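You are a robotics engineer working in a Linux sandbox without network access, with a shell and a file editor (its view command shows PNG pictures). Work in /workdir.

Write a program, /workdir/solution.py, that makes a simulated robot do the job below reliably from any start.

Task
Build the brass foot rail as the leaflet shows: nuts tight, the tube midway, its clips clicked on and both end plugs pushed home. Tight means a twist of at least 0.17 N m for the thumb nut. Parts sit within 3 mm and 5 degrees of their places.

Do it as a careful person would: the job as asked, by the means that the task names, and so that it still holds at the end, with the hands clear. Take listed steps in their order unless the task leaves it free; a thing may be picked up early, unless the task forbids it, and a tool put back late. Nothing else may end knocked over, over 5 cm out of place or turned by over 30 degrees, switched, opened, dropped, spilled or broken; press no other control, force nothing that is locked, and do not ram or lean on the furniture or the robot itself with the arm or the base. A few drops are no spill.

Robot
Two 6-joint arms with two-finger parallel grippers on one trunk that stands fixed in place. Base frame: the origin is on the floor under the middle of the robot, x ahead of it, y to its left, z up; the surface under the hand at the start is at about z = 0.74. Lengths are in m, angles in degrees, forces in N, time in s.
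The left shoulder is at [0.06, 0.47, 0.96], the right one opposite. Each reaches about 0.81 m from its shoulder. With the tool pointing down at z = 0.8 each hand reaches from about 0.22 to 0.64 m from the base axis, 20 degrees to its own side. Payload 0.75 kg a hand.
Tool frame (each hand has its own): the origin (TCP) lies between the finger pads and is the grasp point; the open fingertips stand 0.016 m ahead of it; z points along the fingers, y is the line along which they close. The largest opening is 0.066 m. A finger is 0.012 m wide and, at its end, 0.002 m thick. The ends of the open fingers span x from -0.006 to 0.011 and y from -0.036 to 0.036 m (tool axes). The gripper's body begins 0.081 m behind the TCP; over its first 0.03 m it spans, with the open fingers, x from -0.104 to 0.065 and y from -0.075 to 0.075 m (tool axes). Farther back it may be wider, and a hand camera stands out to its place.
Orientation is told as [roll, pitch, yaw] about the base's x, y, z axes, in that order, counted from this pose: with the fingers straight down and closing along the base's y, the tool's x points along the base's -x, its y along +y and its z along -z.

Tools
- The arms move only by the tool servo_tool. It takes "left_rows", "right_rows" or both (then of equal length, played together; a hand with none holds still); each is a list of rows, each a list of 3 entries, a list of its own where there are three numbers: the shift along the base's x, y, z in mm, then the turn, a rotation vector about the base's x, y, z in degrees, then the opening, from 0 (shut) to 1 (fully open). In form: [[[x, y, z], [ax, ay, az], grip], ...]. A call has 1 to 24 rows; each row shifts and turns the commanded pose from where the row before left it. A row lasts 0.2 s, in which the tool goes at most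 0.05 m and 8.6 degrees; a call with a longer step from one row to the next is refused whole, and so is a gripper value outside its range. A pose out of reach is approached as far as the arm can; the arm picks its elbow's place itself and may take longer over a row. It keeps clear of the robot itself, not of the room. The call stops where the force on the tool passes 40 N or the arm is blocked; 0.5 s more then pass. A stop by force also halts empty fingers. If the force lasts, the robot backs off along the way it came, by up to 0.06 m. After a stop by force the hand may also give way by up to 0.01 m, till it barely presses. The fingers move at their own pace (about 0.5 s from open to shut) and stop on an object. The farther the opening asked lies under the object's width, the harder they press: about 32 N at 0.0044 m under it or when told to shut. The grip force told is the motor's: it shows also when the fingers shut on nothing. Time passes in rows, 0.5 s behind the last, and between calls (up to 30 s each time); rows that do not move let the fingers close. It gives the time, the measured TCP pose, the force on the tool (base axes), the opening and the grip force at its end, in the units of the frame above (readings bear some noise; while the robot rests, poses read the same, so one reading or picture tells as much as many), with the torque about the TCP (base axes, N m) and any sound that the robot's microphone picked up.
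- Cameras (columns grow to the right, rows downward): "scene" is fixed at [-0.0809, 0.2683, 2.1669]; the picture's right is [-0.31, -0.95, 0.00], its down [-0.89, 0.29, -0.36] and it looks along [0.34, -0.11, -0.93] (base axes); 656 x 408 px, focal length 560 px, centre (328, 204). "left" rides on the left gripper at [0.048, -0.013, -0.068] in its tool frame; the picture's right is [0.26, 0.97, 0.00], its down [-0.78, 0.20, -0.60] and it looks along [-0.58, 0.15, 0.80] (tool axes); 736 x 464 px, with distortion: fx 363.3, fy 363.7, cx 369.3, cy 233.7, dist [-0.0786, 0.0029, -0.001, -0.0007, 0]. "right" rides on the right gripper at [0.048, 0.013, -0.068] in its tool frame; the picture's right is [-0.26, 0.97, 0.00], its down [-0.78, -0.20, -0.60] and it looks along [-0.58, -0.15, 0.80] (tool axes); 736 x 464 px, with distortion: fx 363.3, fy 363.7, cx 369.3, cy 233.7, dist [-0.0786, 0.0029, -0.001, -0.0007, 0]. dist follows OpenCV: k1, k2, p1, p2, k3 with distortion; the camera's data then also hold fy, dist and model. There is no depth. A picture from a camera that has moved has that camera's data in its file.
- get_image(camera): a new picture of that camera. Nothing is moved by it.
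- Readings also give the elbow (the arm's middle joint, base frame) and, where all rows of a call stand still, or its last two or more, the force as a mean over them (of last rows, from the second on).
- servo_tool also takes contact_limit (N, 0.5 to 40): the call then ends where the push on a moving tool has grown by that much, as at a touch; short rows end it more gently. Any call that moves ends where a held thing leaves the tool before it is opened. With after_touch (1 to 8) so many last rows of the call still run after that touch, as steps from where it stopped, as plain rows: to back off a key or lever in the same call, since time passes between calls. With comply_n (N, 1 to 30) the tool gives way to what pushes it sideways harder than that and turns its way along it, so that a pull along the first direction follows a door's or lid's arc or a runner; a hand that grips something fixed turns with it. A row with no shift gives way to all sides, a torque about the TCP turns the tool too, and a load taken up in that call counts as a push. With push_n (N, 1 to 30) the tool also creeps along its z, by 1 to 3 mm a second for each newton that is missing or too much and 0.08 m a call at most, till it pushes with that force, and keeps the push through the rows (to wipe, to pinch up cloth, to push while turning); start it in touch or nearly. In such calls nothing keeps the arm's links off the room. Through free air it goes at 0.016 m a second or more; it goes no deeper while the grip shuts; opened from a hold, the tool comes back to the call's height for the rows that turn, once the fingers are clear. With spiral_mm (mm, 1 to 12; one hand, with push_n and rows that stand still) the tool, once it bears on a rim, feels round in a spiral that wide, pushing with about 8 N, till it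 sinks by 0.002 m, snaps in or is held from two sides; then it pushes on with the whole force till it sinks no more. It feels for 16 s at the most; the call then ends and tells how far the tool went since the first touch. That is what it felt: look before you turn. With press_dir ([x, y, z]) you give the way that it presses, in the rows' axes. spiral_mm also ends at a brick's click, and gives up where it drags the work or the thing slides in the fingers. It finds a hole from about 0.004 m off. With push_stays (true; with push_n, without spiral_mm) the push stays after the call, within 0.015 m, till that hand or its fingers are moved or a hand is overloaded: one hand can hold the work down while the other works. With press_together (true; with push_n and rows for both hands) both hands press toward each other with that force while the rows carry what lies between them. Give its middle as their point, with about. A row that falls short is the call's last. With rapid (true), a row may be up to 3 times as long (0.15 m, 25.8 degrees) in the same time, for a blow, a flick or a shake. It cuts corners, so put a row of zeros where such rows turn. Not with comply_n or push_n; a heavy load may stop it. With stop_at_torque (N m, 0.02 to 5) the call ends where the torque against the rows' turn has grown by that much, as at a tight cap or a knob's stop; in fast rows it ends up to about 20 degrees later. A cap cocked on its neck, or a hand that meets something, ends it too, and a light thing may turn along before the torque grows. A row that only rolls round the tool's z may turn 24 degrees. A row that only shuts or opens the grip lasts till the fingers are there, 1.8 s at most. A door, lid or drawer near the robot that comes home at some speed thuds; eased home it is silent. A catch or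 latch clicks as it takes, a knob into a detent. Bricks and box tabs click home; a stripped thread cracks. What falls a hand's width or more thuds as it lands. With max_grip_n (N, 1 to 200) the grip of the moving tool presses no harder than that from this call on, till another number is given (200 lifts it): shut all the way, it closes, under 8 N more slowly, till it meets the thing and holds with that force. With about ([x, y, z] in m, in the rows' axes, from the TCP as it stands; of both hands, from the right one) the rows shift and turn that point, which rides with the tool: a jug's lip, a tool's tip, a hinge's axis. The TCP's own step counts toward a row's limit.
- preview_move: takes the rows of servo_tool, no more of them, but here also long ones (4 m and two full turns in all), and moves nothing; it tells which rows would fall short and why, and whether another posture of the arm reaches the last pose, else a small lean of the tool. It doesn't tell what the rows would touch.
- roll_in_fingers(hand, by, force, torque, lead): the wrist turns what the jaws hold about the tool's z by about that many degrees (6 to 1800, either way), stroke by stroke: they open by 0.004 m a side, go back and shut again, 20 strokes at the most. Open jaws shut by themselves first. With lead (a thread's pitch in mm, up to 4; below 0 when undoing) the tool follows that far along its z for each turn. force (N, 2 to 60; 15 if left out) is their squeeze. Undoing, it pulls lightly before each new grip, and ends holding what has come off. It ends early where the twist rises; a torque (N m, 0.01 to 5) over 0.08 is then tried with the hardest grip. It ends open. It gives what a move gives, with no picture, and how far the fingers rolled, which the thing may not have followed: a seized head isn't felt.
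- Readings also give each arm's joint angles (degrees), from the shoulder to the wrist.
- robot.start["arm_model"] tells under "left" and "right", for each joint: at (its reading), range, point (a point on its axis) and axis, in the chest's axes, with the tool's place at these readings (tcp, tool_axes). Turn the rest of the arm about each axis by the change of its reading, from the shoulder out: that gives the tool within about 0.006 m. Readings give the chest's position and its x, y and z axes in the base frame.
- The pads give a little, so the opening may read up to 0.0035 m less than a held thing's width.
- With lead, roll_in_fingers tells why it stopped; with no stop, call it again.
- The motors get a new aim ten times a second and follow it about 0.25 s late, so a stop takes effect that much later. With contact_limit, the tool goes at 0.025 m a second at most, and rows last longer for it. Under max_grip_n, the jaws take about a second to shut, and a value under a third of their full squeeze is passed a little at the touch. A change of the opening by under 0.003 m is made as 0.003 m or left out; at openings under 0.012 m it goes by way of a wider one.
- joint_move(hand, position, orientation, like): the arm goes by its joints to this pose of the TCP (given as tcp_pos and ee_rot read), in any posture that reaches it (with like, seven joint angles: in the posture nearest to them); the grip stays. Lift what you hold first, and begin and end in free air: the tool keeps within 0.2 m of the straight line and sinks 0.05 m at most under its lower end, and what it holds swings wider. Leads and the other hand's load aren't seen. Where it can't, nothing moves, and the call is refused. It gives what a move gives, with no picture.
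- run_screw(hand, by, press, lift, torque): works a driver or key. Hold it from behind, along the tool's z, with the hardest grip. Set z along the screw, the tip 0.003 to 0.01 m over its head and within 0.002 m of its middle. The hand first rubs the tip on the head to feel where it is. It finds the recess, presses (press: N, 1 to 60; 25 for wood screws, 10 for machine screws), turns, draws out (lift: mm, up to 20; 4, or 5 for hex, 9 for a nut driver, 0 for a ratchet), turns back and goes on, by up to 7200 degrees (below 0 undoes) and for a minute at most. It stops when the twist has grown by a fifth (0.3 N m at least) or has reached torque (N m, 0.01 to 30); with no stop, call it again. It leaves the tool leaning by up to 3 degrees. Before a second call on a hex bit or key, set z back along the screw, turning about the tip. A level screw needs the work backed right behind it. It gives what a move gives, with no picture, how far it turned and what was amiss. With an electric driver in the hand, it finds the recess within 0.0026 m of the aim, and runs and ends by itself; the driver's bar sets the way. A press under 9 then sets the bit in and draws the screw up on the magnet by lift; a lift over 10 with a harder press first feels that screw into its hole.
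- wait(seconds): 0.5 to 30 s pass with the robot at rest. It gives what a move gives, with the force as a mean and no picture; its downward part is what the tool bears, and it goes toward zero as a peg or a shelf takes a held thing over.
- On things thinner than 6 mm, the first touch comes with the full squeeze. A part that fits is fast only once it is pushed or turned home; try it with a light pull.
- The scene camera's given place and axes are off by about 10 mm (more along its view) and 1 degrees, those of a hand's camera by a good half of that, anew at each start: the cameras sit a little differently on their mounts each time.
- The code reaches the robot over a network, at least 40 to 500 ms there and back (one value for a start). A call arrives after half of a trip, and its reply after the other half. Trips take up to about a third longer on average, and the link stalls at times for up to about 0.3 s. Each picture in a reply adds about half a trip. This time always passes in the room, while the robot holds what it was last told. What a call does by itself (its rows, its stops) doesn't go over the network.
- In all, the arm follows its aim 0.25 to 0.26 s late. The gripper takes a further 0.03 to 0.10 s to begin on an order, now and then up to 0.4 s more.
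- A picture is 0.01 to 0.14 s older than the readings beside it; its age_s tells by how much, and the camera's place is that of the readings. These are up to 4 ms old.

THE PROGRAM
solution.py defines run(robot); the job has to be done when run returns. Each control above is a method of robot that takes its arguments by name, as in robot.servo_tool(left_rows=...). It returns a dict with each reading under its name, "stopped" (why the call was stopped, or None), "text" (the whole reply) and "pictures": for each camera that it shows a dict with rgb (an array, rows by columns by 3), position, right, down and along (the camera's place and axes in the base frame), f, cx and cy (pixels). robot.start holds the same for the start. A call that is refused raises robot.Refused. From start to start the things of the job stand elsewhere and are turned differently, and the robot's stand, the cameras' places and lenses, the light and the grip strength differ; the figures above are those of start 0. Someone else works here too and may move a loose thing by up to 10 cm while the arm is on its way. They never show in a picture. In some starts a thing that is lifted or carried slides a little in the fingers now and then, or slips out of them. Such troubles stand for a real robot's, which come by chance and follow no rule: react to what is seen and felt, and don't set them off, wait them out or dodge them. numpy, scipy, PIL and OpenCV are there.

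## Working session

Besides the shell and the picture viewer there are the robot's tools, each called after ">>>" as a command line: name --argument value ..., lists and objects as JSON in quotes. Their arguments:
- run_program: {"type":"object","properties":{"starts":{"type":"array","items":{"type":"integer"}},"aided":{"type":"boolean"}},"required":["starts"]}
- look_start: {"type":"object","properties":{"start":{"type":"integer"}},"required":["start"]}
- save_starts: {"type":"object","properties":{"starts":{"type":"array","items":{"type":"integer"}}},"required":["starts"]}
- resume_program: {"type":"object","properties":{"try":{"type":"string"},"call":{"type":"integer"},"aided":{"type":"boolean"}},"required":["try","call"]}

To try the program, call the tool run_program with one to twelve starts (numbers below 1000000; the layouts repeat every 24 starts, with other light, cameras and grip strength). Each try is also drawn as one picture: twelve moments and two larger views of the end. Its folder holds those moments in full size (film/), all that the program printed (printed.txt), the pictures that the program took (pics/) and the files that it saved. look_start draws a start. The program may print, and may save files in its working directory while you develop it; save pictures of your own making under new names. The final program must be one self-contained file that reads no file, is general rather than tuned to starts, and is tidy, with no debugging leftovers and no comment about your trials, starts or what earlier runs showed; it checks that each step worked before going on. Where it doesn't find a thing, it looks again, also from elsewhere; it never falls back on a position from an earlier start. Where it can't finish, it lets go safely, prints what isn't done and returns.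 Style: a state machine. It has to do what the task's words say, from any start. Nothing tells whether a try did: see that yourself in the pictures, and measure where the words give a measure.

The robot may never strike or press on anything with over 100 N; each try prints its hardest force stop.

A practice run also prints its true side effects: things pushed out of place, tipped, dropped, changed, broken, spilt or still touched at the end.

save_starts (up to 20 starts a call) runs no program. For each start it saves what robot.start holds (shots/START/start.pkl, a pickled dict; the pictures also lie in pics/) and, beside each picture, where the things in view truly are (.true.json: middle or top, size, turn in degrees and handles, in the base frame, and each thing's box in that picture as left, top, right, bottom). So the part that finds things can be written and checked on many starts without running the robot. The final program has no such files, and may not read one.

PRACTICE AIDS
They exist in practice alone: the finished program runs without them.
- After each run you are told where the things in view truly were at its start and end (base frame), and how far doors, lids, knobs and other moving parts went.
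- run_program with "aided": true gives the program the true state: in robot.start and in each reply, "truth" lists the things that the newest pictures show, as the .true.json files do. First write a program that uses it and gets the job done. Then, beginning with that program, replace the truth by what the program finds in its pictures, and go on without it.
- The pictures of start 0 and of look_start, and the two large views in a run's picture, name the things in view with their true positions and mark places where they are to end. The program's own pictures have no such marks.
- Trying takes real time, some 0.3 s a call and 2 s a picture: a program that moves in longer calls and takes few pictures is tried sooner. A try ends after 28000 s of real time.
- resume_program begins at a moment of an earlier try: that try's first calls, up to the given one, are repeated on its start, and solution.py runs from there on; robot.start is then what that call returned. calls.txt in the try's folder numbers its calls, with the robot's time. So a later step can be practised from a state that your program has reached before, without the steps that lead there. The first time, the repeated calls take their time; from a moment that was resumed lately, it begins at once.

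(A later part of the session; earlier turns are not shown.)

```bash
cd /workdir && cp -r src dev/src_1410 && wc -l src/*.py && cat dev/build.py && cat src/90_job.py
```

```text
    80 src/00_head.py
   121 src/10_shapes.py
    84 src/12_kit.py
   113 src/20_picture.py
   246 src/30_model.py
   198 src/35_find.py
    53 src/40_kin.py
   144 src/45_arm.py
    75 src/47_room.py
   273 src/50_rig.py
   298 src/52_survey.py
   344 src/55_plan.py
   249 src/60_carry.py
   128 src/70_nuts.py
   196 src/80_tube.py
   179 src/90_job.py
  2781 total
# build.py final | build.py [state=runs/.../state_x.pkl] [exp.py ...]
import sys,glob,base64
parts=[open(f).read() for f in sorted(glob.glob('/workdir/src/*.py'))]
if sys.argv[1:]!=['final']:
    parts.append(open('/workdir/dev/aided.py').read())
    for a in sys.argv[1:]:
        if a.startswith('state='): parts.append('STATE=%r\n'%base64.b85encode(open(a[6:],'rb').read()))
        else: parts.append(open(a).read())
    parts.append(open('/workdir/dev/rec.py').read())
open('/workdir/solution.py','w').write(''.join(parts))


# ---------------------------------------------------------------- the job

class Job:
    """The state machine: each state is a method that gives the name of the next one."""

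    def __init__(self, robot):
        self.rig, self.places, self.place, self.leg = Rig(robot), [], None, None
        self.clearings, self.relays, self.setbacks, self.most_done = 0, 0, 0, 0

    def places_of(self, kind):
        return [place for place in self.places if place.kind == kind]

    def find_board(self):
        rig = self.rig
        calibrate_cameras(rig)
        find_big_things(rig)
        if unseen(rig):
            raise Trouble(f"the {unseen(rig)[0]} can't be seen")
        survey(rig)
        for tube in rig.loose("tube"):
            rig.obstacles.append(Part(rig.model, "tube rests"))
            rig.obstacles[-1].put(flat_pose(*tube.p[:2], TABLE_Z, yaw_of(tube.T)), [0] * 6)
        self.places = lay_out(rig)
        return "find_parts"

    def find_parts(self):
        rig = self.rig
        if "tube" in missing(rig):
            park(rig, *rig.arms)
            find_big_things(rig)
        empty = [(place, place.at(0.7 * place.short)) for place in self.places if place.part is None]
        search(rig, 20 * np.sin(self.setbacks), [(place.kind, T) for place, T in empty])
        for place, T in empty:
            for part in [part for part in rig.loose(place.kind) if apart(place.kind, part.T, T) < 6 * MM][:1]:
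                place.fill(part)
        return "clear"

    def clear(self):
        move = plan_clearing(self.rig, self.places) if self.clearings < 16 else None
        if move is None:
            return "choose"
        self.clearings += 1
        log('clearing', type(move).__name__, move.part.kind, move.part.p, move.arm.name, round(move.cost, 1))
        if isinstance(move, Drag):
            draw_nearer(self.rig, move)
        else:
            self.leg = move
            grasp(self.rig, move)
            put_down(self.rig, move.arm, move.rest)
        return "find_parts"

    def clips_on(self):
        return sum(place.finished for place in self.places_of("clip"))

    def choose(self):
        if self.clips_on() > self.rig.clicks:
            for place in self.places_of("clip"):
                place.finished, place.tries = False, 0
        self.leg = None
        for place in self.places:
            self.place = place
            if place.part is None:
                return "lay" if place.kind == "tube" else "fetch"
            if place.kind in ("nut", "clip") and not place.finished and place.tries < 5:
                return "tighten" if place.kind == "nut" else "snap"
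        return "leave" if all(place.finished for place in self.places_of("plug")) else "press"

    def fetch(self):
        rig, place = self.rig, self.place
        if place.kind == "plug":
            view_ends(rig, place.host)
            check_tube(rig, place.host, 10)
        self.leg = leg = plan_leg(rig, place)
        if leg is None:
            for part in rig.loose(place.kind):
                part.sure = False
            rig.dropped.add(place.kind)
            raise Trouble(f"no {place.kind} can be picked up")
        log('leg', place.kind, leg.part.p, leg.arm.name, leg.hold.lean, round(leg.hold.width * 1e3), round(leg.cost, 1), None if leg.rest is None else leg.rest[:3, 3])
        grasp(rig, leg)
        if leg.rest is None:
            return "insert"
        put_down(rig, leg.arm, leg.rest)
        self.relays += 1
        if self.relays % 5 == 0:
            raise Trouble(f"the {place.kind} gets no nearer to its place")
        return "fetch" if leg.part in rig.parts else "find_parts"

    def insert(self):
        fit(self.rig, next(arm for arm in self.rig.arms if arm.held), self.place)
        return "choose"

    def tighten(self):
        self.place.tries += 1
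        tighten_nut(self.rig, self.place)
        self.place.finished = True
        return "choose"

    def snap(self):
        self.place.tries += 1
        press_clip(self.rig, self.place)
        if self.rig.clicks <= self.clips_on():
            raise Trouble("the clip did not click")
        self.place.finished = True
        return "choose"

    def lay(self):
        if not self.rig.ready("tube"):
            raise Trouble("the tube can't be seen")
        lay_tube(self.rig, self.place)
        return "choose"

    def press(self):
        press_plugs(self.rig, self.places_of("tube")[0], self.places_of("plug"))
        return "inspect"

    def inspect(self):
        rig, tube, plugs = self.rig, self.places_of("tube")[0], self.places_of("plug")
        view_ends(rig, tube)
        off = check_tube(rig, tube)
        seams = [check_place(rig, arm, place) for arm, place in zip((rig.right, rig.left), plugs)]
        tube.finished = abs(off) < 1.5 * MM
        for place in plugs:
            place.finished = tube.finished and max(seams) < 1.5 * MM
        if not plugs[0].finished:
            raise Trouble("the tube is not midway, or a plug is not home")
        return "choose"

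    def recover(self):
        for arm in self.rig.arms:
            arm.adrift = True
        free_hands(self.rig, self.setbacks % 3 > 0)
        return "find_parts" if self.places else "find_board"

    def leave(self):
        free_hands(self.rig, False)
        park(self.rig, *self.rig.arms)
        return None

    def step(self, state):
        """Runs one state; after too many setbacks with no gain the job is given up."""
        done = sum((place.part is not None) + place.finished for place in self.places)
        if done > self.most_done:
            self.most_done, self.relays, self.setbacks = done, 0, 0
        try:
            return getattr(self, state)()
        except Exception as trouble:
            if not isinstance(trouble, Trouble): log('Traceback', __import__('traceback').format_exc())
            print(f"{state}: {trouble}")
            if self.leg is not None:
                self.rig.failed.append((self.leg.arm, self.leg.hold.lean, self.leg.hold.width))
            self.leg, self.setbacks = None, self.setbacks + 1
            return "recover" if self.setbacks < 9 else "leave" if self.setbacks < 12 else None

    def report(self):
        left = [place.kind for place in self.places if not place.finished] if self.places else list(KIT)
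        print("not done: " + ", ".join(left) if left else "the foot rail is built")


def free_hands(rig, with_choice):
    """Draws the hands back from whatever they are at, and sets down what they hold: on a chosen spot, or just below."""
    for arm in rig.arms:
        if arm.held is None:
            if rig.room().finger_gap(arm.T, arm.width) < 0.015:
                rig.glide(arm, backed(arm.T, 0.05), push=0 * EZ)
        elif with_choice and arm.held.kind != "tube":
            rig.glide(arm, shifted(arm.T, EZ * 0.02), push=0 * EZ)
            put_aside(rig, arm)
        else:
            let_go(rig)


def run(robot):
    job, state = Job(robot), "find_board"
    while state:
        state = job.step(state)
    job.report()
```

```bash
cd /workdir && cat src/00_head.py src/35_find.py src/52_survey.py
```

```text
"""Builds the brass foot rail: blocks, brackets, nuts, tube, clips, plugs.

All lengths are in metres and all angles in radians unless a name says otherwise.
Poses are 4 x 4 matrices. Every part's frame has its origin in the middle of its
underside as it first stands on the table.
"""
import functools
import itertools

import cv2
import numpy as np
from scipy.optimize import linprog
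from scipy.spatial.transform import Rotation

MM = 1e-3
DEG = np.pi / 180
TABLE_Z = 0.74
HANDS = ("left", "right")
EX, EY, EZ = np.eye(3)
TOOL_DOWN = np.diag([-1.0, 1.0, -1.0])


# ---------------------------------------------------------------- poses

def norm(v):
    return float(np.linalg.norm(v))


def unit(v):
    return v / np.maximum(np.linalg.norm(v, axis=-1, keepdims=True), 1e-12)


def turn(vector):
    return cv2.Rodrigues(np.asarray(vector, float))[0]


def turn_of(R):
    return Rotation.from_matrix(R).as_rotvec()


def pose(p=(0, 0, 0), R=None):
    T = np.eye(4)
    T[:3, 3] = p
    if R is not None:
        T[:3, :3] = R
    return T


def flat_pose(x, y, z, yaw):
    return pose((x, y, z), turn(EZ * yaw))


def inv(T):
    return pose(-T[:3, :3].T @ T[:3, 3], T[:3, :3].T)


def carry(T, points):
    return np.asarray(points, float) @ T[:3, :3].T + T[:3, 3]


def shifted(T, shift):
    return pose(T[:3, 3] + shift, T[:3, :3])


def gap(A, B):
    """The shift and the turn, in the outer frame, that take pose A to pose B."""
    return np.r_[B[:3, 3] - A[:3, 3], turn_of(B[:3, :3] @ A[:3, :3].T)]


def moved(T, step):
    return pose(T[:3, 3] + step[:3], turn(step[3:]) @ T[:3, :3])


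def yaw_of(T):
    return float(np.arctan2(T[1, 0], T[0, 0]))


def angle_between(a, b):
    return float(np.arccos(np.clip(unit(a) @ unit(b), -1, 1)))


# ---------------------------------------------------------------- finding parts

LEVELS = (0, BLOCK_Z, PLATE_Z)


def lying(kind, tip=(0, 0, 0), rise=0.0):
    """The pose of a part that lies on the table, tipped over by a turn given in degrees."""
    R = turn(np.array(tip) * DEG)
    return pose((0, 0, TABLE_Z + rise - (SHAPES[kind].corners @ R.T)[:, 2].min()), R)


def silhouette(picture, shape, T, scale):
    """The mask of a shape at pose T, scaled, and the picture's pixel at the mask's corner."""
    pixels = picture.project(carry(inv(picture.camera.T) @ T, shape.triangles.reshape(-1, 3))).clip(-2000, 3000)
    corner = pixels.min(0) - 5 / scale
    mask = np.zeros(np.ceil((pixels.max(0) - corner) * scale + 6).astype(int)[::-1], np.uint8)
    corners = np.round((pixels - corner) * scale * 16).astype(np.int32).reshape(-1, 3, 2)
    a, b = corners[:, 1] - corners[:, 0], corners[:, 2] - corners[:, 0]
    for triangle in corners[a[:, 0] * b[:, 1] < a[:, 1] * b[:, 0]]:
        cv2.fillConvexPoly(mask, triangle, 1, cv2.LINE_8, 4)
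    return mask, corner


def patch(size):
    return cv2.getStructuringElement(cv2.MORPH_ELLIPSE, (size, size))


def on_plane(picture, pixels, z):
    T = picture.camera.T
    rays = picture.rays(pixels) @ T[:3, :3].T
    return T[:3, 3] + rays * ((z - T[2, 3]) / np.minimum(rays[:, 2], -1e-3))[:, None]


def match_shape(picture, shape, rest, yaws, pixel, reach, evidence, seen):
    """The pose near a pixel at which the shape, lying as at rest, covers the evidence best."""
    middle = carry(rest, shape.middle)
    spot = on_plane(picture, [pixel], middle[2])[0]
    distance = norm(spot - picture.camera.p)
    span = 2 * shape.radius * picture.focal[0] / distance
    if not 4 < span < 1200:
        return 0.0, rest
    scale = min(1.0, max(48, 24 * shape.radius / np.sort(shape.high - shape.low)[1]) / span)
    half = int((0.8 * span + reach) * scale) + 12
    corner = np.asarray(pixel) - half / scale
    warp = np.array([[scale, 0, -corner[0] * scale], [0, scale, -corner[1] * scale]])
    blur = max(1, int(1 / scale))
    evidence, seen = (cv2.warpAffine(cv2.blur(m, (blur, blur)), warp, (2 * half, 2 * half))
                      for m in (evidence * seen, seen))
    best = 0.0, rest
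    for yaw in yaws:
        T = flat_pose(spot[0], spot[1], 0, yaw) @ shifted(rest, (-middle[0], -middle[1], 0))
        inner, origin = silhouette(picture, shape, T, scale)
        if max(inner.shape) >= 2 * half:
            continue
        border = (cv2.dilate(inner, np.ones((7, 7), np.uint8)) - inner).astype(np.float32)
        inner = cv2.blur(inner.astype(np.float32), (3, 3)) * inner
        inner = np.clip(2 * inner - 1, 0, 1)
        hit, known, spill = (cv2.matchTemplate(a, b, cv2.TM_CCORR)
                             for a, b in ((evidence, inner), (seen, inner), (evidence, border)))
        score = hit / (0.75 * known + 0.25 * inner.sum() + spill * (0.6 * inner.sum() / border.sum() + 0.3))
        _, top, _, at = cv2.minMaxLoc(score)
        if top > best[0]:
            place = on_plane(picture, [pixel + corner + np.array(at) / scale - origin], middle[2])[0]
            best = top, shifted(T, place - spot)
    return best


def sweep(picture, face, near, evidence, seen):
    """The pose near a point at which a face covers the evidence and its surroundings don't, if both its ends are seen."""
    middle, sides = np.array(face[0]) * MM, np.array(face[1:]) * MM
    grid = np.array(list(itertools.product(np.linspace(-1, 1, 11), np.linspace(-1, 1, 5))))
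    rim, sizes = grid[np.abs(grid).max(1) == 1], np.linalg.norm(sides, axis=1)
    probes = middle + np.r_[grid * (1 - 0.008 / sizes), rim * (1 + 0.016 / sizes)] @ sides
    spots = near + np.array(list(itertools.product(np.arange(-0.22, 0.221, 0.01), np.arange(-0.3, 0.31, 0.015), [0])))
    maps, layers = np.array([evidence - 0.3, -evidence, seen]) * seen * 255, np.repeat([0, 1], [len(grid), len(rim)])
    best = 0.25, None
    for yaw in np.arange(48, 133, 3) * DEG:
        points = spots[:, None] + probes @ turn(EZ * yaw).T
        pixels = picture.project(carry(inv(picture.camera.T), points.reshape(-1, 3))).reshape(len(spots), -1, 2)
        fits = picture.share(layers, pixels, maps) * picture.inside(pixels)
        scores = fits[:, :len(grid)].mean(1) + 0.7 * fits[:, len(grid):].mean(1)
        k = scores.argmax()
        if scores[k] > best[0]:
            shown = (picture.share(2, pixels[k], maps) * picture.inside(pixels[k]))[len(grid):]
            best = scores[k], flat_pose(*spots[k], yaw) if min(shown[:5].mean(), shown[-5:].mean()) > 0.5 else None
    log('  sweep', round(best[0], 2))
    return best[1]


class Expected:
    """What a picture should show by the present estimate, and where it shows the bare table or board."""

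    CELL = 4

    def __init__(self, picture, bodies):
        self.picture = picture
        self.grid = picture.grid(self.CELL)
        T = picture.camera.T
        rays = picture.rays(self.grid) @ T[:3, :3].T
        depth, self.stuff, self.who = cast(bodies, T[:3, 3], rays)
        self.level = self.spread(T[2, 3] + rays[:, 2] * depth - TABLE_Z)
        self.bare = self.showing(TABLE, WALNUT)
        self.clear = cv2.erode(self.spread(~np.isin(self.stuff, (BLACK, PAPER))), patch(11))

    def spread(self, cells):
        picture = self.picture
        cells = cells.reshape(picture.height // self.CELL, -1).astype(np.float32)
        return cv2.resize(cells, (picture.width, picture.height), interpolation=cv2.INTER_NEAREST)

    def showing(self, *materials):
        return cv2.erode(self.spread(np.isin(self.stuff, materials)), patch(11))

    def in_view(self, shape, T):
        """The share of a shape that is neither outside the picture nor behind the fingers or the leaflet."""
        pixels = self.picture.project(carry(inv(self.picture.camera.T) @ T, shape.hull))
        u, v = pixels[self.picture.inside(pixels, 3)].astype(int).T
        return self.clear[v, u].sum() / len(pixels)

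    def presence(self, body):
        """The share of a body's pixels, those in deep shadow left out, that have its colour."""
        pixels = self.grid[(self.who == id(body)) & (self.stuff == body.shape.material)]
        lit = 1 - self.picture.shadow[tuple(pixels[:, ::-1].astype(int).T)]
        return self.picture.share(body.shape.material, pixels) @ lit / lit.sum() if lit.sum() > 5 else np.nan


def sightings(picture, expected, tips, on_parts):
    """For each patch of colour on the bare table or board (steel also on_parts), the (score, kind, pose) that may explain it."""
    colours = picture.material * np.float32(1 / 255)
    found = []
    for materials in ((OAK, BRASS), (STEEL,)):
        ground = expected.showing(TABLE, WALNUT, OAK, BRASS) if on_parts and STEEL in materials else expected.bare
        seen = ground * (1 - 0.7 * picture.shadow * expected.spread(expected.stuff != WALNUT))
        mask = (colours[list(materials)].max(0) * ground > 0.5).astype(np.uint8)
        mask = cv2.morphologyEx(cv2.morphologyEx(mask, cv2.MORPH_CLOSE, patch(3)), cv2.MORPH_OPEN, patch(5))
        _, labels, stats, middles = cv2.connectedComponentsWithStats(mask)
        for label in range(1, len(stats)):
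            (*_, width, height, area), middle = stats[label], middles[label]
            level = np.percentile(expected.level[labels == label], 20)
            rise = min(LEVELS, key=lambda z: abs(z - level))
            area *= (norm(on_plane(picture, [middle], TABLE_Z + rise + 0.015)[0] - picture.camera.p) / picture.focal[0]) ** 2
            options = []
            for kind, tip in tips:
                shape = SHAPES[kind]
                sides = np.sort(shape.high - shape.low)
                if shape.material in materials and 0.25 * sides[0] * sides[2] < area < 8 * sides[1] * sides[2]:
                    yaws = np.arange(0, 360 if any(tip) else 1 if kind in ROUND else 180, min(20, 0.7 / shape.radius))
                    score, T = match_shape(picture, shape, lying(kind, tip, rise), yaws * DEG, middle, max(width, height) / 3,
                                           colours[shape.material], seen)
                    options.append((score - 0.03 * any(tip), kind, T))
            found.append(sorted(options, key=lambda option: -option[0]))
    return sorted(filter(None, found), key=lambda options: -options[0][0])


def let_down(props, shape, T):
    """The pose in which a shape comes to rest on the table and the props, when let down from over pose T."""
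    middle = carry(T, shape.middle)
    steps = np.arange(-shape.radius, shape.radius, 3 * MM)
    spots = np.array([(x, y, 0) for x in steps for y in steps])
    under = shape.cast(carry(inv(T), middle - EZ * 2), unit(spots + EZ * 2) @ T[:3, :3])[0] - np.linalg.norm(spots + EZ * 2, axis=1)
    spots, under = spots[under < np.inf], under[under < np.inf]
    over = np.linalg.norm(spots - EZ * 2, axis=1) - cast(props, middle + EZ * 2, unit(spots - EZ * 2))[0]
    if np.ptp(over) < MM:
        return shifted(T, EZ * (over - under).max())
    rise, along_x, along_y = linprog([1, 0, 0], -np.c_[np.ones(len(spots)), spots[:, :2]], under - over,
                                     bounds=[(None, None), (-0.6, 0.6), (-0.6, 0.6)]).x
    return pose(middle + EZ * rise, turn(np.arctan([along_y, -along_x, 0]))) @ pose(-middle) @ T


def propped(picture, props, shape, T):
    """Poses that look much like T in a picture, but in which a shape lies at another level or leans on the props."""
    middle = carry(T, shape.middle)
    ray = (picture.camera.p - middle) / (picture.camera.p - middle)[2]
    level = shifted(T, ray * (TABLE_Z - carry(T, shape.corners)[:, 2].min()))
    poses = [shifted(level, ray * rise) for rise in LEVELS]
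    for rise in (0.01, 0.025, 0.04, 0.055, 0.075):
        rest = let_down(props, shape, shifted(level, ray * rise))
        away = carry(rest, shape.middle) - middle
        if norm(ray * away[2] - away) < 0.008:
            poses.append(shifted(rest, ray * away[2] - away))
    return poses


def turned_over(kind):
    return pose(EZ * SHAPES[kind].high[2], turn(EX * np.pi))


@functools.lru_cache
def likenesses(kind):
    """The turns that leave a part as it was."""
    flips = [np.eye(4), turned_over(kind)] if kind == "block" else [np.eye(4)]
    return [pose(R=turn(EZ * a * DEG)) @ flip for a in range(0, 360, 15 if kind in ROUND else 180) for flip in flips]


def apart(kind, A, B):
    """How far a part at pose A is, at the most, from looking as it does at pose B."""
    points = SHAPES[kind].corners[::7]
    return min(np.linalg.norm(carry(A @ like, points) - carry(B, points), axis=1).max() for like in likenesses(kind))


# ---------------------------------------------------------------- surveying the table

# Turns, in degrees, by which a part may lie tipped over, and those from which it falls back upright.
UPRIGHT = (0, 0, 0)
TIPS = {"block": [(90, 0, 0)], "bracket": [(79.4, 0, 0), (0, 135, 0), (180, 0, 0)], "nut": [(90, 0, 0)],
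        "clip": [(0, 90, 0), (90, 0, 0), (180, 0, 0)], "plug": [(83, 0, 0), (180, 0, 0)]}
LEANS = {"block": [(50, 0, 0)], "bracket": [(30, 0, 0), (0, 40, 0)], "nut": [(42, 0, 0)], "clip": [(40, 0, 0)], "plug": []}


def view_of(rig, arm, x, y, distance, swing=0.0, z=TABLE_Z):
    """The tool's pose from which the hand's camera looks at a point, turned aside by swing degrees."""
    target, room, options = np.array([x, y, z]), rig.room(), []
    bearing = np.arctan2(*(target - arm.linkage.shoulder)[1::-1]) + arm.side * swing * DEG
    for lean in range(20, -41, -10):
        R = turn(EZ * bearing) @ TOOL_DOWN @ turn(EY * lean * DEG)
        T = pose(target - R @ (unit(arm.mount[:3, :3] @ [0, -0.25, 1]) * distance + arm.mount[:3, 3]), R)
        if min(room.body_gap(T), room.finger_gap(T, arm.OPENING)) > 0.015:
            options.append((strain(arm, T) + ((lean - 20) / 40) ** 2, T))
    cost, T = min(options, key=lambda option: option[0], default=(np.inf, None))
    return T if cost < np.inf else None


def calibrate_cameras(rig):
    """Measures, by the open fingers, how each camera sits on its hand."""
    waiting = list(rig.arms)
    for x, y, swing, least in ((0.42, 0.42, 0, 0.6), (0.52, 0.38, 40, 0.6), (0.42, 0.34, -30, 0.55), (0.45, 0.45, 15, 0.4)):
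        rig.travel({arm: view_of(rig, arm, x, arm.side * y, 0.35, swing) for arm in waiting}, Arm.OPENING)
        for arm in list(waiting):
            arm.camera.put(arm.mount, arm.MOUNT_SPREAD, arm)
            shares = rig.measure(rig.picture(arm), arm.fingers, 0)
            log('fingers', arm.name, np.round(list(shares.values()), 2), rig.model.x[arm.camera.index] / U)
            if np.mean(list(shares.values())) > least:
                waiting.remove(arm)
        if not waiting:
            return
    raise Trouble("a hand's camera does not show its fingers")


def unseen(rig):
    return [kind for kind in FACES if all(body.kind != kind for body in rig.parts + rig.obstacles)]


def beside_arms(rig, picture):
    """The part of the scene camera's picture in which the arms hide nothing."""
    mask = np.ones((picture.height, picture.width), np.uint8)
    for arm in rig.arms:
        shoulder, elbow, wrist = arm.linkage.chain(arm.q)[2][1:4]
        hand = carry(arm.T, np.r_[BODY_SKIN, FINGER_SKIN + FINGER_SIDE * arm.width / 2])
        links = [np.array([a, b])[:, None] + 0.05 * np.r_[np.eye(3), -np.eye(3)] for a, b in ((shoulder, elbow), (elbow, wrist))]
        for points in [hand] + links:
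            pixels = picture.project(carry(inv(picture.camera.T), points.reshape(-1, 3))).clip(-5000, 5000)
            cv2.fillConvexPoly(mask, cv2.convexHull(pixels.astype(np.int32)), 0)
    return cv2.erode(mask, patch(15))


def find_big(rig, arm=None):
    """Looks for the unseen big things by the scene camera, or by a hand's; adds those that the picture's edges bear out."""
    picture, model = rig.picture(arm), rig.model
    rig.measure(picture, [body for body in rig.parts + rig.obstacles if body.kind in FACES], 0.4)
    colours = picture.material * np.float32(1 / 255)
    expected = Expected(picture, [] if arm is None else arm.fingers)
    free = beside_arms(rig, picture) if arm is None else expected.clear
    table = cv2.dilate(expected.bare, patch(11)) * free
    looks = {"board": (0, colours[WALNUT] * (1 - colours[STEEL]), table, [0.1, 0.02, 0.02], 0.45),
             "tube": (0.012, colours[BRASS], table, [6, 0.2, 0], 0.42),
             "leaflet": (0, cv2.morphologyEx(colours[PAPER], cv2.MORPH_CLOSE, patch(15)), free, [2, 1, 1], 0.55)}
    for kind in unseen(rig):
        rise, evidence, seen, spread, least = looks[kind]
        T = sweep(picture, FACES[kind], np.array([AHEAD[kind], 0, TABLE_Z + rise]), evidence, seen)
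        if T is not None:
            body, among = Part(model, kind), rig.obstacles if kind == "leaflet" else rig.parts
            body.put(T, [30, 30, *spread, 3])
            among.append(body)
            share = rig.measure(picture, [body], least)[body]
            log('  big', kind, round(share, 2), body.p, round(yaw_of(body.T) / DEG))
            if share < least:
                among.remove(body)
            elif kind == "board":
                rig.board = body


def find_big_things(rig):
    """Looks for board, tube and leaflet by the scene camera and, while one is not found, from other places."""
    find_big(rig)
    for (aside, swing), arm in itertools.product(((0, 0), (0.1, 30), (-0.1, -15)), rig.arms):
        views = [view_of(rig, arm, AHEAD[kind], arm.side * aside, 0.52, swing) for kind in unseen(rig)]
        for view in [view for view in views if view is not None][:1]:
            rig.travel({arm: view, rig.other(arm): park_pose(rig.other(arm))}, Arm.OPENING)
            find_big(rig, arm)
            find_big(rig)


def check_parts(rig, picture, spared=None):
    """Measures the loose parts in a hand's picture and forgets those that are gone; gives the shares of their edges found."""
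    arm = picture.camera.parent
    expected = Expected(picture, rig.in_sight(arm))
    shown = [part for part in rig.loose() if expected.in_view(part.shape, part.T) > 0.3]
    shares = rig.measure(picture, [rig.board] + [body for body in rig.obstacles if body.kind == "leaflet"] + shown, 0.25)
    expected = Expected(picture, rig.in_sight(arm))
    for part in shown:
        in_view = expected.in_view(part.shape, part.T)
        part.merit = min(part.merit + in_view * (shares[part] - 0.4), 0.6)
        part.sure = part.sure or part.merit > 0.2 and part.stands_on_table
        gone = in_view > 0.7 and expected.presence(part) + shares[part] < (0.4 if part.kind == "nut" else 0.8)
        if gone:
            shares[part] = 0.0
        if (gone or part.merit < 0) and part is not spared:
            log('  gone', part.kind, part.p, round(shares[part], 2), expected.presence(part))
            rig.forget(part)
    return shares


def strange_patches(rig, picture):
    """For each patch in a hand's picture that no known thing explains, the likely (score, kind, pose) of a part there."""
    expected, lost = Expected(picture, rig.in_sight(picture.camera.parent)), fallen(rig)
    tips = [(kind, tip) for kind in TIPS for tip in [UPRIGHT] + TIPS[kind] * (kind in lost)]

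    def likely(score, kind, T):
        score, in_view = score + 0.1 * (kind in missing(rig)), expected.in_view(SHAPES[kind], T)
        return score > (0.5 if kind in lost else 0.6) and in_view > 0.4 and score + in_view > 1.2

    for options in sightings(picture, expected, tips, "nut" in lost):
        if any(likely(*option) for option in options):
            yield options if options[0][1] == "nut" else [option for option in options if likely(*option)][:3]


def observe(rig, picture, spared=None):
    """Checks the known parts in a hand's picture and adds new ones; gives the known ones' shares."""
    shares = check_parts(rig, picture, spared)
    for options in strange_patches(rig, picture):
        options = [(0.3 * score, kind, T) for score, kind, T in options
                   if can_lie(rig, kind, T) and all(norm(carry(T, SHAPES[kind].middle) - spot) > 0.02 for spot in rig.phantoms)]
        part = adopt(rig, [picture], options, 0.4)
        if part is not None:
            wanted = sum(other.kind == part.kind and other.sure for other in rig.parts) <= KIT[part.kind]
            part.sure = part.merit > 0.2 and part.stands_on_table
            if not (part.sure or wanted):
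                rig.forget(part)
    return shares


def can_lie(rig, kind, T):
    """Whether a part at pose T would be borne by something, and lie in nothing else."""
    shape, room = SHAPES[kind], Room([body for body in rig.parts if body.sure])
    core = np.concatenate([np.linspace(middle - half / 2, middle + half / 2, 5) for middle, half, _ in shape.solids])
    return room.gap_to(carry(T, core), False) > -MM and rig.room().gap_to(carry(T, shape.hull)) < 6 * MM


def adopt(rig, pictures, options, least):
    """Adds and gives the part, of some (credit, kind, pose), that the pictures' edges bear out best, if well enough."""
    model, trials = rig.model, []
    model.spare.append(model.grow(6))
    x, P = model.x, model.P

    def add(kind, T):
        model.x, model.P = x.copy(), P.copy()
        part = Part(model, kind)
        rig.parts.append(part)
        part.lay(T, 8, 8)
        bodies = rig.in_sight(pictures[0].camera.parent)
        shares = model.fit([(picture, part) for picture in pictures], bodies)
        if len(pictures) > 1:
            counts = np.array([len(Outline(picture, part, bodies, 4).points) for picture in pictures]) + 1
            if len(options) > 1: log('    option', kind, T[:3, 3] * 1e3, T[:3, 2], np.array(shares), counts, '->', part.p * 1e3, part.T[:3, 2])
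            shares = [np.average(shares + [0.2], weights=np.r_[counts, counts.max() / 2])]
        part.merit = shares[0] - 0.4
        return part

    for credit, kind, T in options:
        part = add(kind, T)
        trials += [(part.merit + credit, kind, T)] * bool(part.merit + 0.4 > least)
        rig.forget(part)
    model.x, model.P = x, P
    part = add(*max(trials, key=lambda trial: trial[0])[1:]) if trials else None
    if part: log('  new', part.kind, len(pictures), round(part.merit + .4, 2), carry(part.T, part.shape.middle) * 1e3, part.T[:3, 2], truth_near(rig, part.kind, part.p, .06))
    return part


def close_views(rig, spot):
    """Up to three (arm, tool pose) from which a camera sees a spot from near by, each from another side."""
    options, chosen = [], []
    for arm, swing, distance in itertools.product(rig.arms, range(-150, 151, 30), (0.17, 0.23)):
        T = view_of(rig, arm, *spot[:2], distance, swing, spot[2])
        if T is not None:
            eye = (T @ arm.mount)[:3, 3]
            if cast(rig.parts + rig.obstacles, eye, unit(spot - eye)[None])[0][0] > norm(spot - eye) - 0.012:
                options.append((strain(arm, T) + 12 * distance, arm, T, spot - eye))

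    def cost(option):
        return option[0] + sum(5 * np.exp(-angle_between(option[3], other[3]) / 0.35) + 0.3 * (option[1] is not other[1])
                               for other in chosen)

    while options and len(chosen) < 3:
        chosen.append(options.pop(int(np.argmin([cost(option) for option in options]))))
    return sorted((option[1:3] for option in chosen), key=lambda view: view[0].side)


def examine(rig, kind, T, seats):
    """Looks from several sides at where a part seemed to lie, and adds it if one pose explains all the pictures."""
    shape, pictures = SHAPES[kind], []
    spot = carry(T, shape.middle)
    props = [body for body in rig.parts + rig.obstacles if body.kind not in ("leaflet", "trunk")
             and (body.is_loose or body.kind not in ("tube", "clip", "plug"))]
    poses = [T]
    for arm, view in close_views(rig, spot):
        rig.travel({arm: view, rig.other(arm): park_pose(rig.other(arm))}, Arm.OPENING)
        picture = rig.picture(arm)
        check_parts(rig, picture)
        for _, other, T in itertools.chain(*strange_patches(rig, picture)):
            if other == kind and norm(carry(T, shape.middle) - spot) < 0.035 + shape.radius:
                poses += propped(picture, props, shape, T)
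        picture.camera, T = Frame(rig.model), picture.camera.T
        picture.camera.put(T, [0.7] * 3 + [0.1] * 3)
        pictures.append(picture)
    options = [(0.03, kind, T) for other, T in seats if other == kind and norm(T[:3, 3] - spot) < 0.035 + shape.radius]
    for T in poses:
        if can_lie(rig, kind, T) and all(apart(kind, T, option[2]) > 5 * MM for option in options):
            options.append((0.03 * (T[2, 2] > 0.9999), kind, T))
    log('  examine', kind, spot * 1e3, len(pictures), 'pictures', len(options), 'options', truth_near(rig, kind, spot, .07))
    if not pictures or adopt(rig, pictures, options[:60], 0.42) is None:
        rig.phantoms.append(spot)
    rig.model.spare += [picture.camera.index for picture in pictures]


def clear_doubts(rig, seats):
    """Examines the parts that aren't sure, the likeliest first, for as long as their kind is missing."""
    doubtful = sorted((part for part in rig.loose() if not part.sure), key=lambda part: -part.merit)
    guesses = [(part.kind, part.T) for part in doubtful]
    for part in doubtful:
        rig.forget(part)
    for kind, T in guesses:
        if kind in missing(rig):
            examine(rig, kind, T, seats)


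def look_from(rig, views):
    """Observes the table by each arm that can take its view, given as (x, y, distance, swing)."""
    poses = {arm: view_of(rig, arm, *view) for arm, view in views.items()}
    poses = {arm: T for arm, T in poses.items() if T is not None}
    if poses:
        rig.travel({arm: poses.get(arm, park_pose(arm)) for arm in rig.arms}, Arm.OPENING)
    for arm in poses:
        observe(rig, rig.picture(arm))


def survey(rig):
    """Looks over the board and both sides of the table, which also shows how the arms truly stand."""
    x, y = rig.board.p[:2]
    for ahead, aside, distance, swing in ((0, 0.13, 0.35, 0), (0, 0.22, 0.28, -50), (0, 0.2, 0.28, 75), (-0.2, 0.14, 0.35, -20)):
        look_from(rig, {arm: (x + ahead, y + arm.side * aside, distance, swing) for arm in rig.arms})
    for x, y, swing in ((0.38, 0.43, 0), (0.58, 0.4, 40)):
        look_from(rig, {arm: (x, arm.side * y, 0.35, swing) for arm in rig.arms})


def missing(rig):
    return [kind for kind, count in KIT.items() if sum(part.kind == kind and part.sure for part in rig.parts) < count]


def fallen(rig):
    return rig.dropped.intersection(missing(rig))


def search(rig, offset, seats):
    """Looks round where a part was last seen, then all over the table, for as long as small parts are missing.

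    The seats are the (kind, pose) of the empty places, into which a part may have dropped.
    """
    views, near, rig.phantoms = [], rig.last_seen, []
    if near is not None:
        arms = sorted(rig.arms, key=lambda arm: norm(near - arm.linkage.shoulder))
        views += [{arms[i]: (*near[:2], distance, swing + offset)}
                  for i, distance, swing in ((0, 0.3, 0), (0, 0.3, 60), (0, 0.3, -60), (1, 0.35, 0), (0, 0.2, 20))]
    for swing in (offset - 35, offset + 50):
        views += [{arm: (x, arm.side * y, 0.29, swing) for arm in rig.arms}
                  for x, y in ((0.66, 0.32), (0.6, 0.52), (0.36, 0.52), (0.3, 0.28), (0.5, 0.3))]
        views += [{arm: (rig.board.p[0] + ahead, rig.board.p[1] + arm.side * 0.06, 0.27, swing)}
                  for arm in rig.arms for ahead in (-0.25, -0.1, 0.1)]
    clear_doubts(rig, seats)
    for view in views:
        if set(missing(rig)) <= {"tube"}:
            return
        log('search', missing(rig))
        look_from(rig, view)
        clear_doubts(rig, seats)
    rig.dropped.update(missing(rig))


def park_pose(arm):
    return pose((0.26, arm.side * 0.44, 1.04), turn(EZ * arm.side * 20 * DEG) @ TOOL_DOWN)


def park(rig, *arms):
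    """Takes arms to their own sides of the table."""
    goals = {arm: park_pose(arm) for arm in arms if norm(arm.p - park_pose(arm)[:3, 3]) > 0.03}
    if goals:
        rig.travel(goals, rest=0)
```

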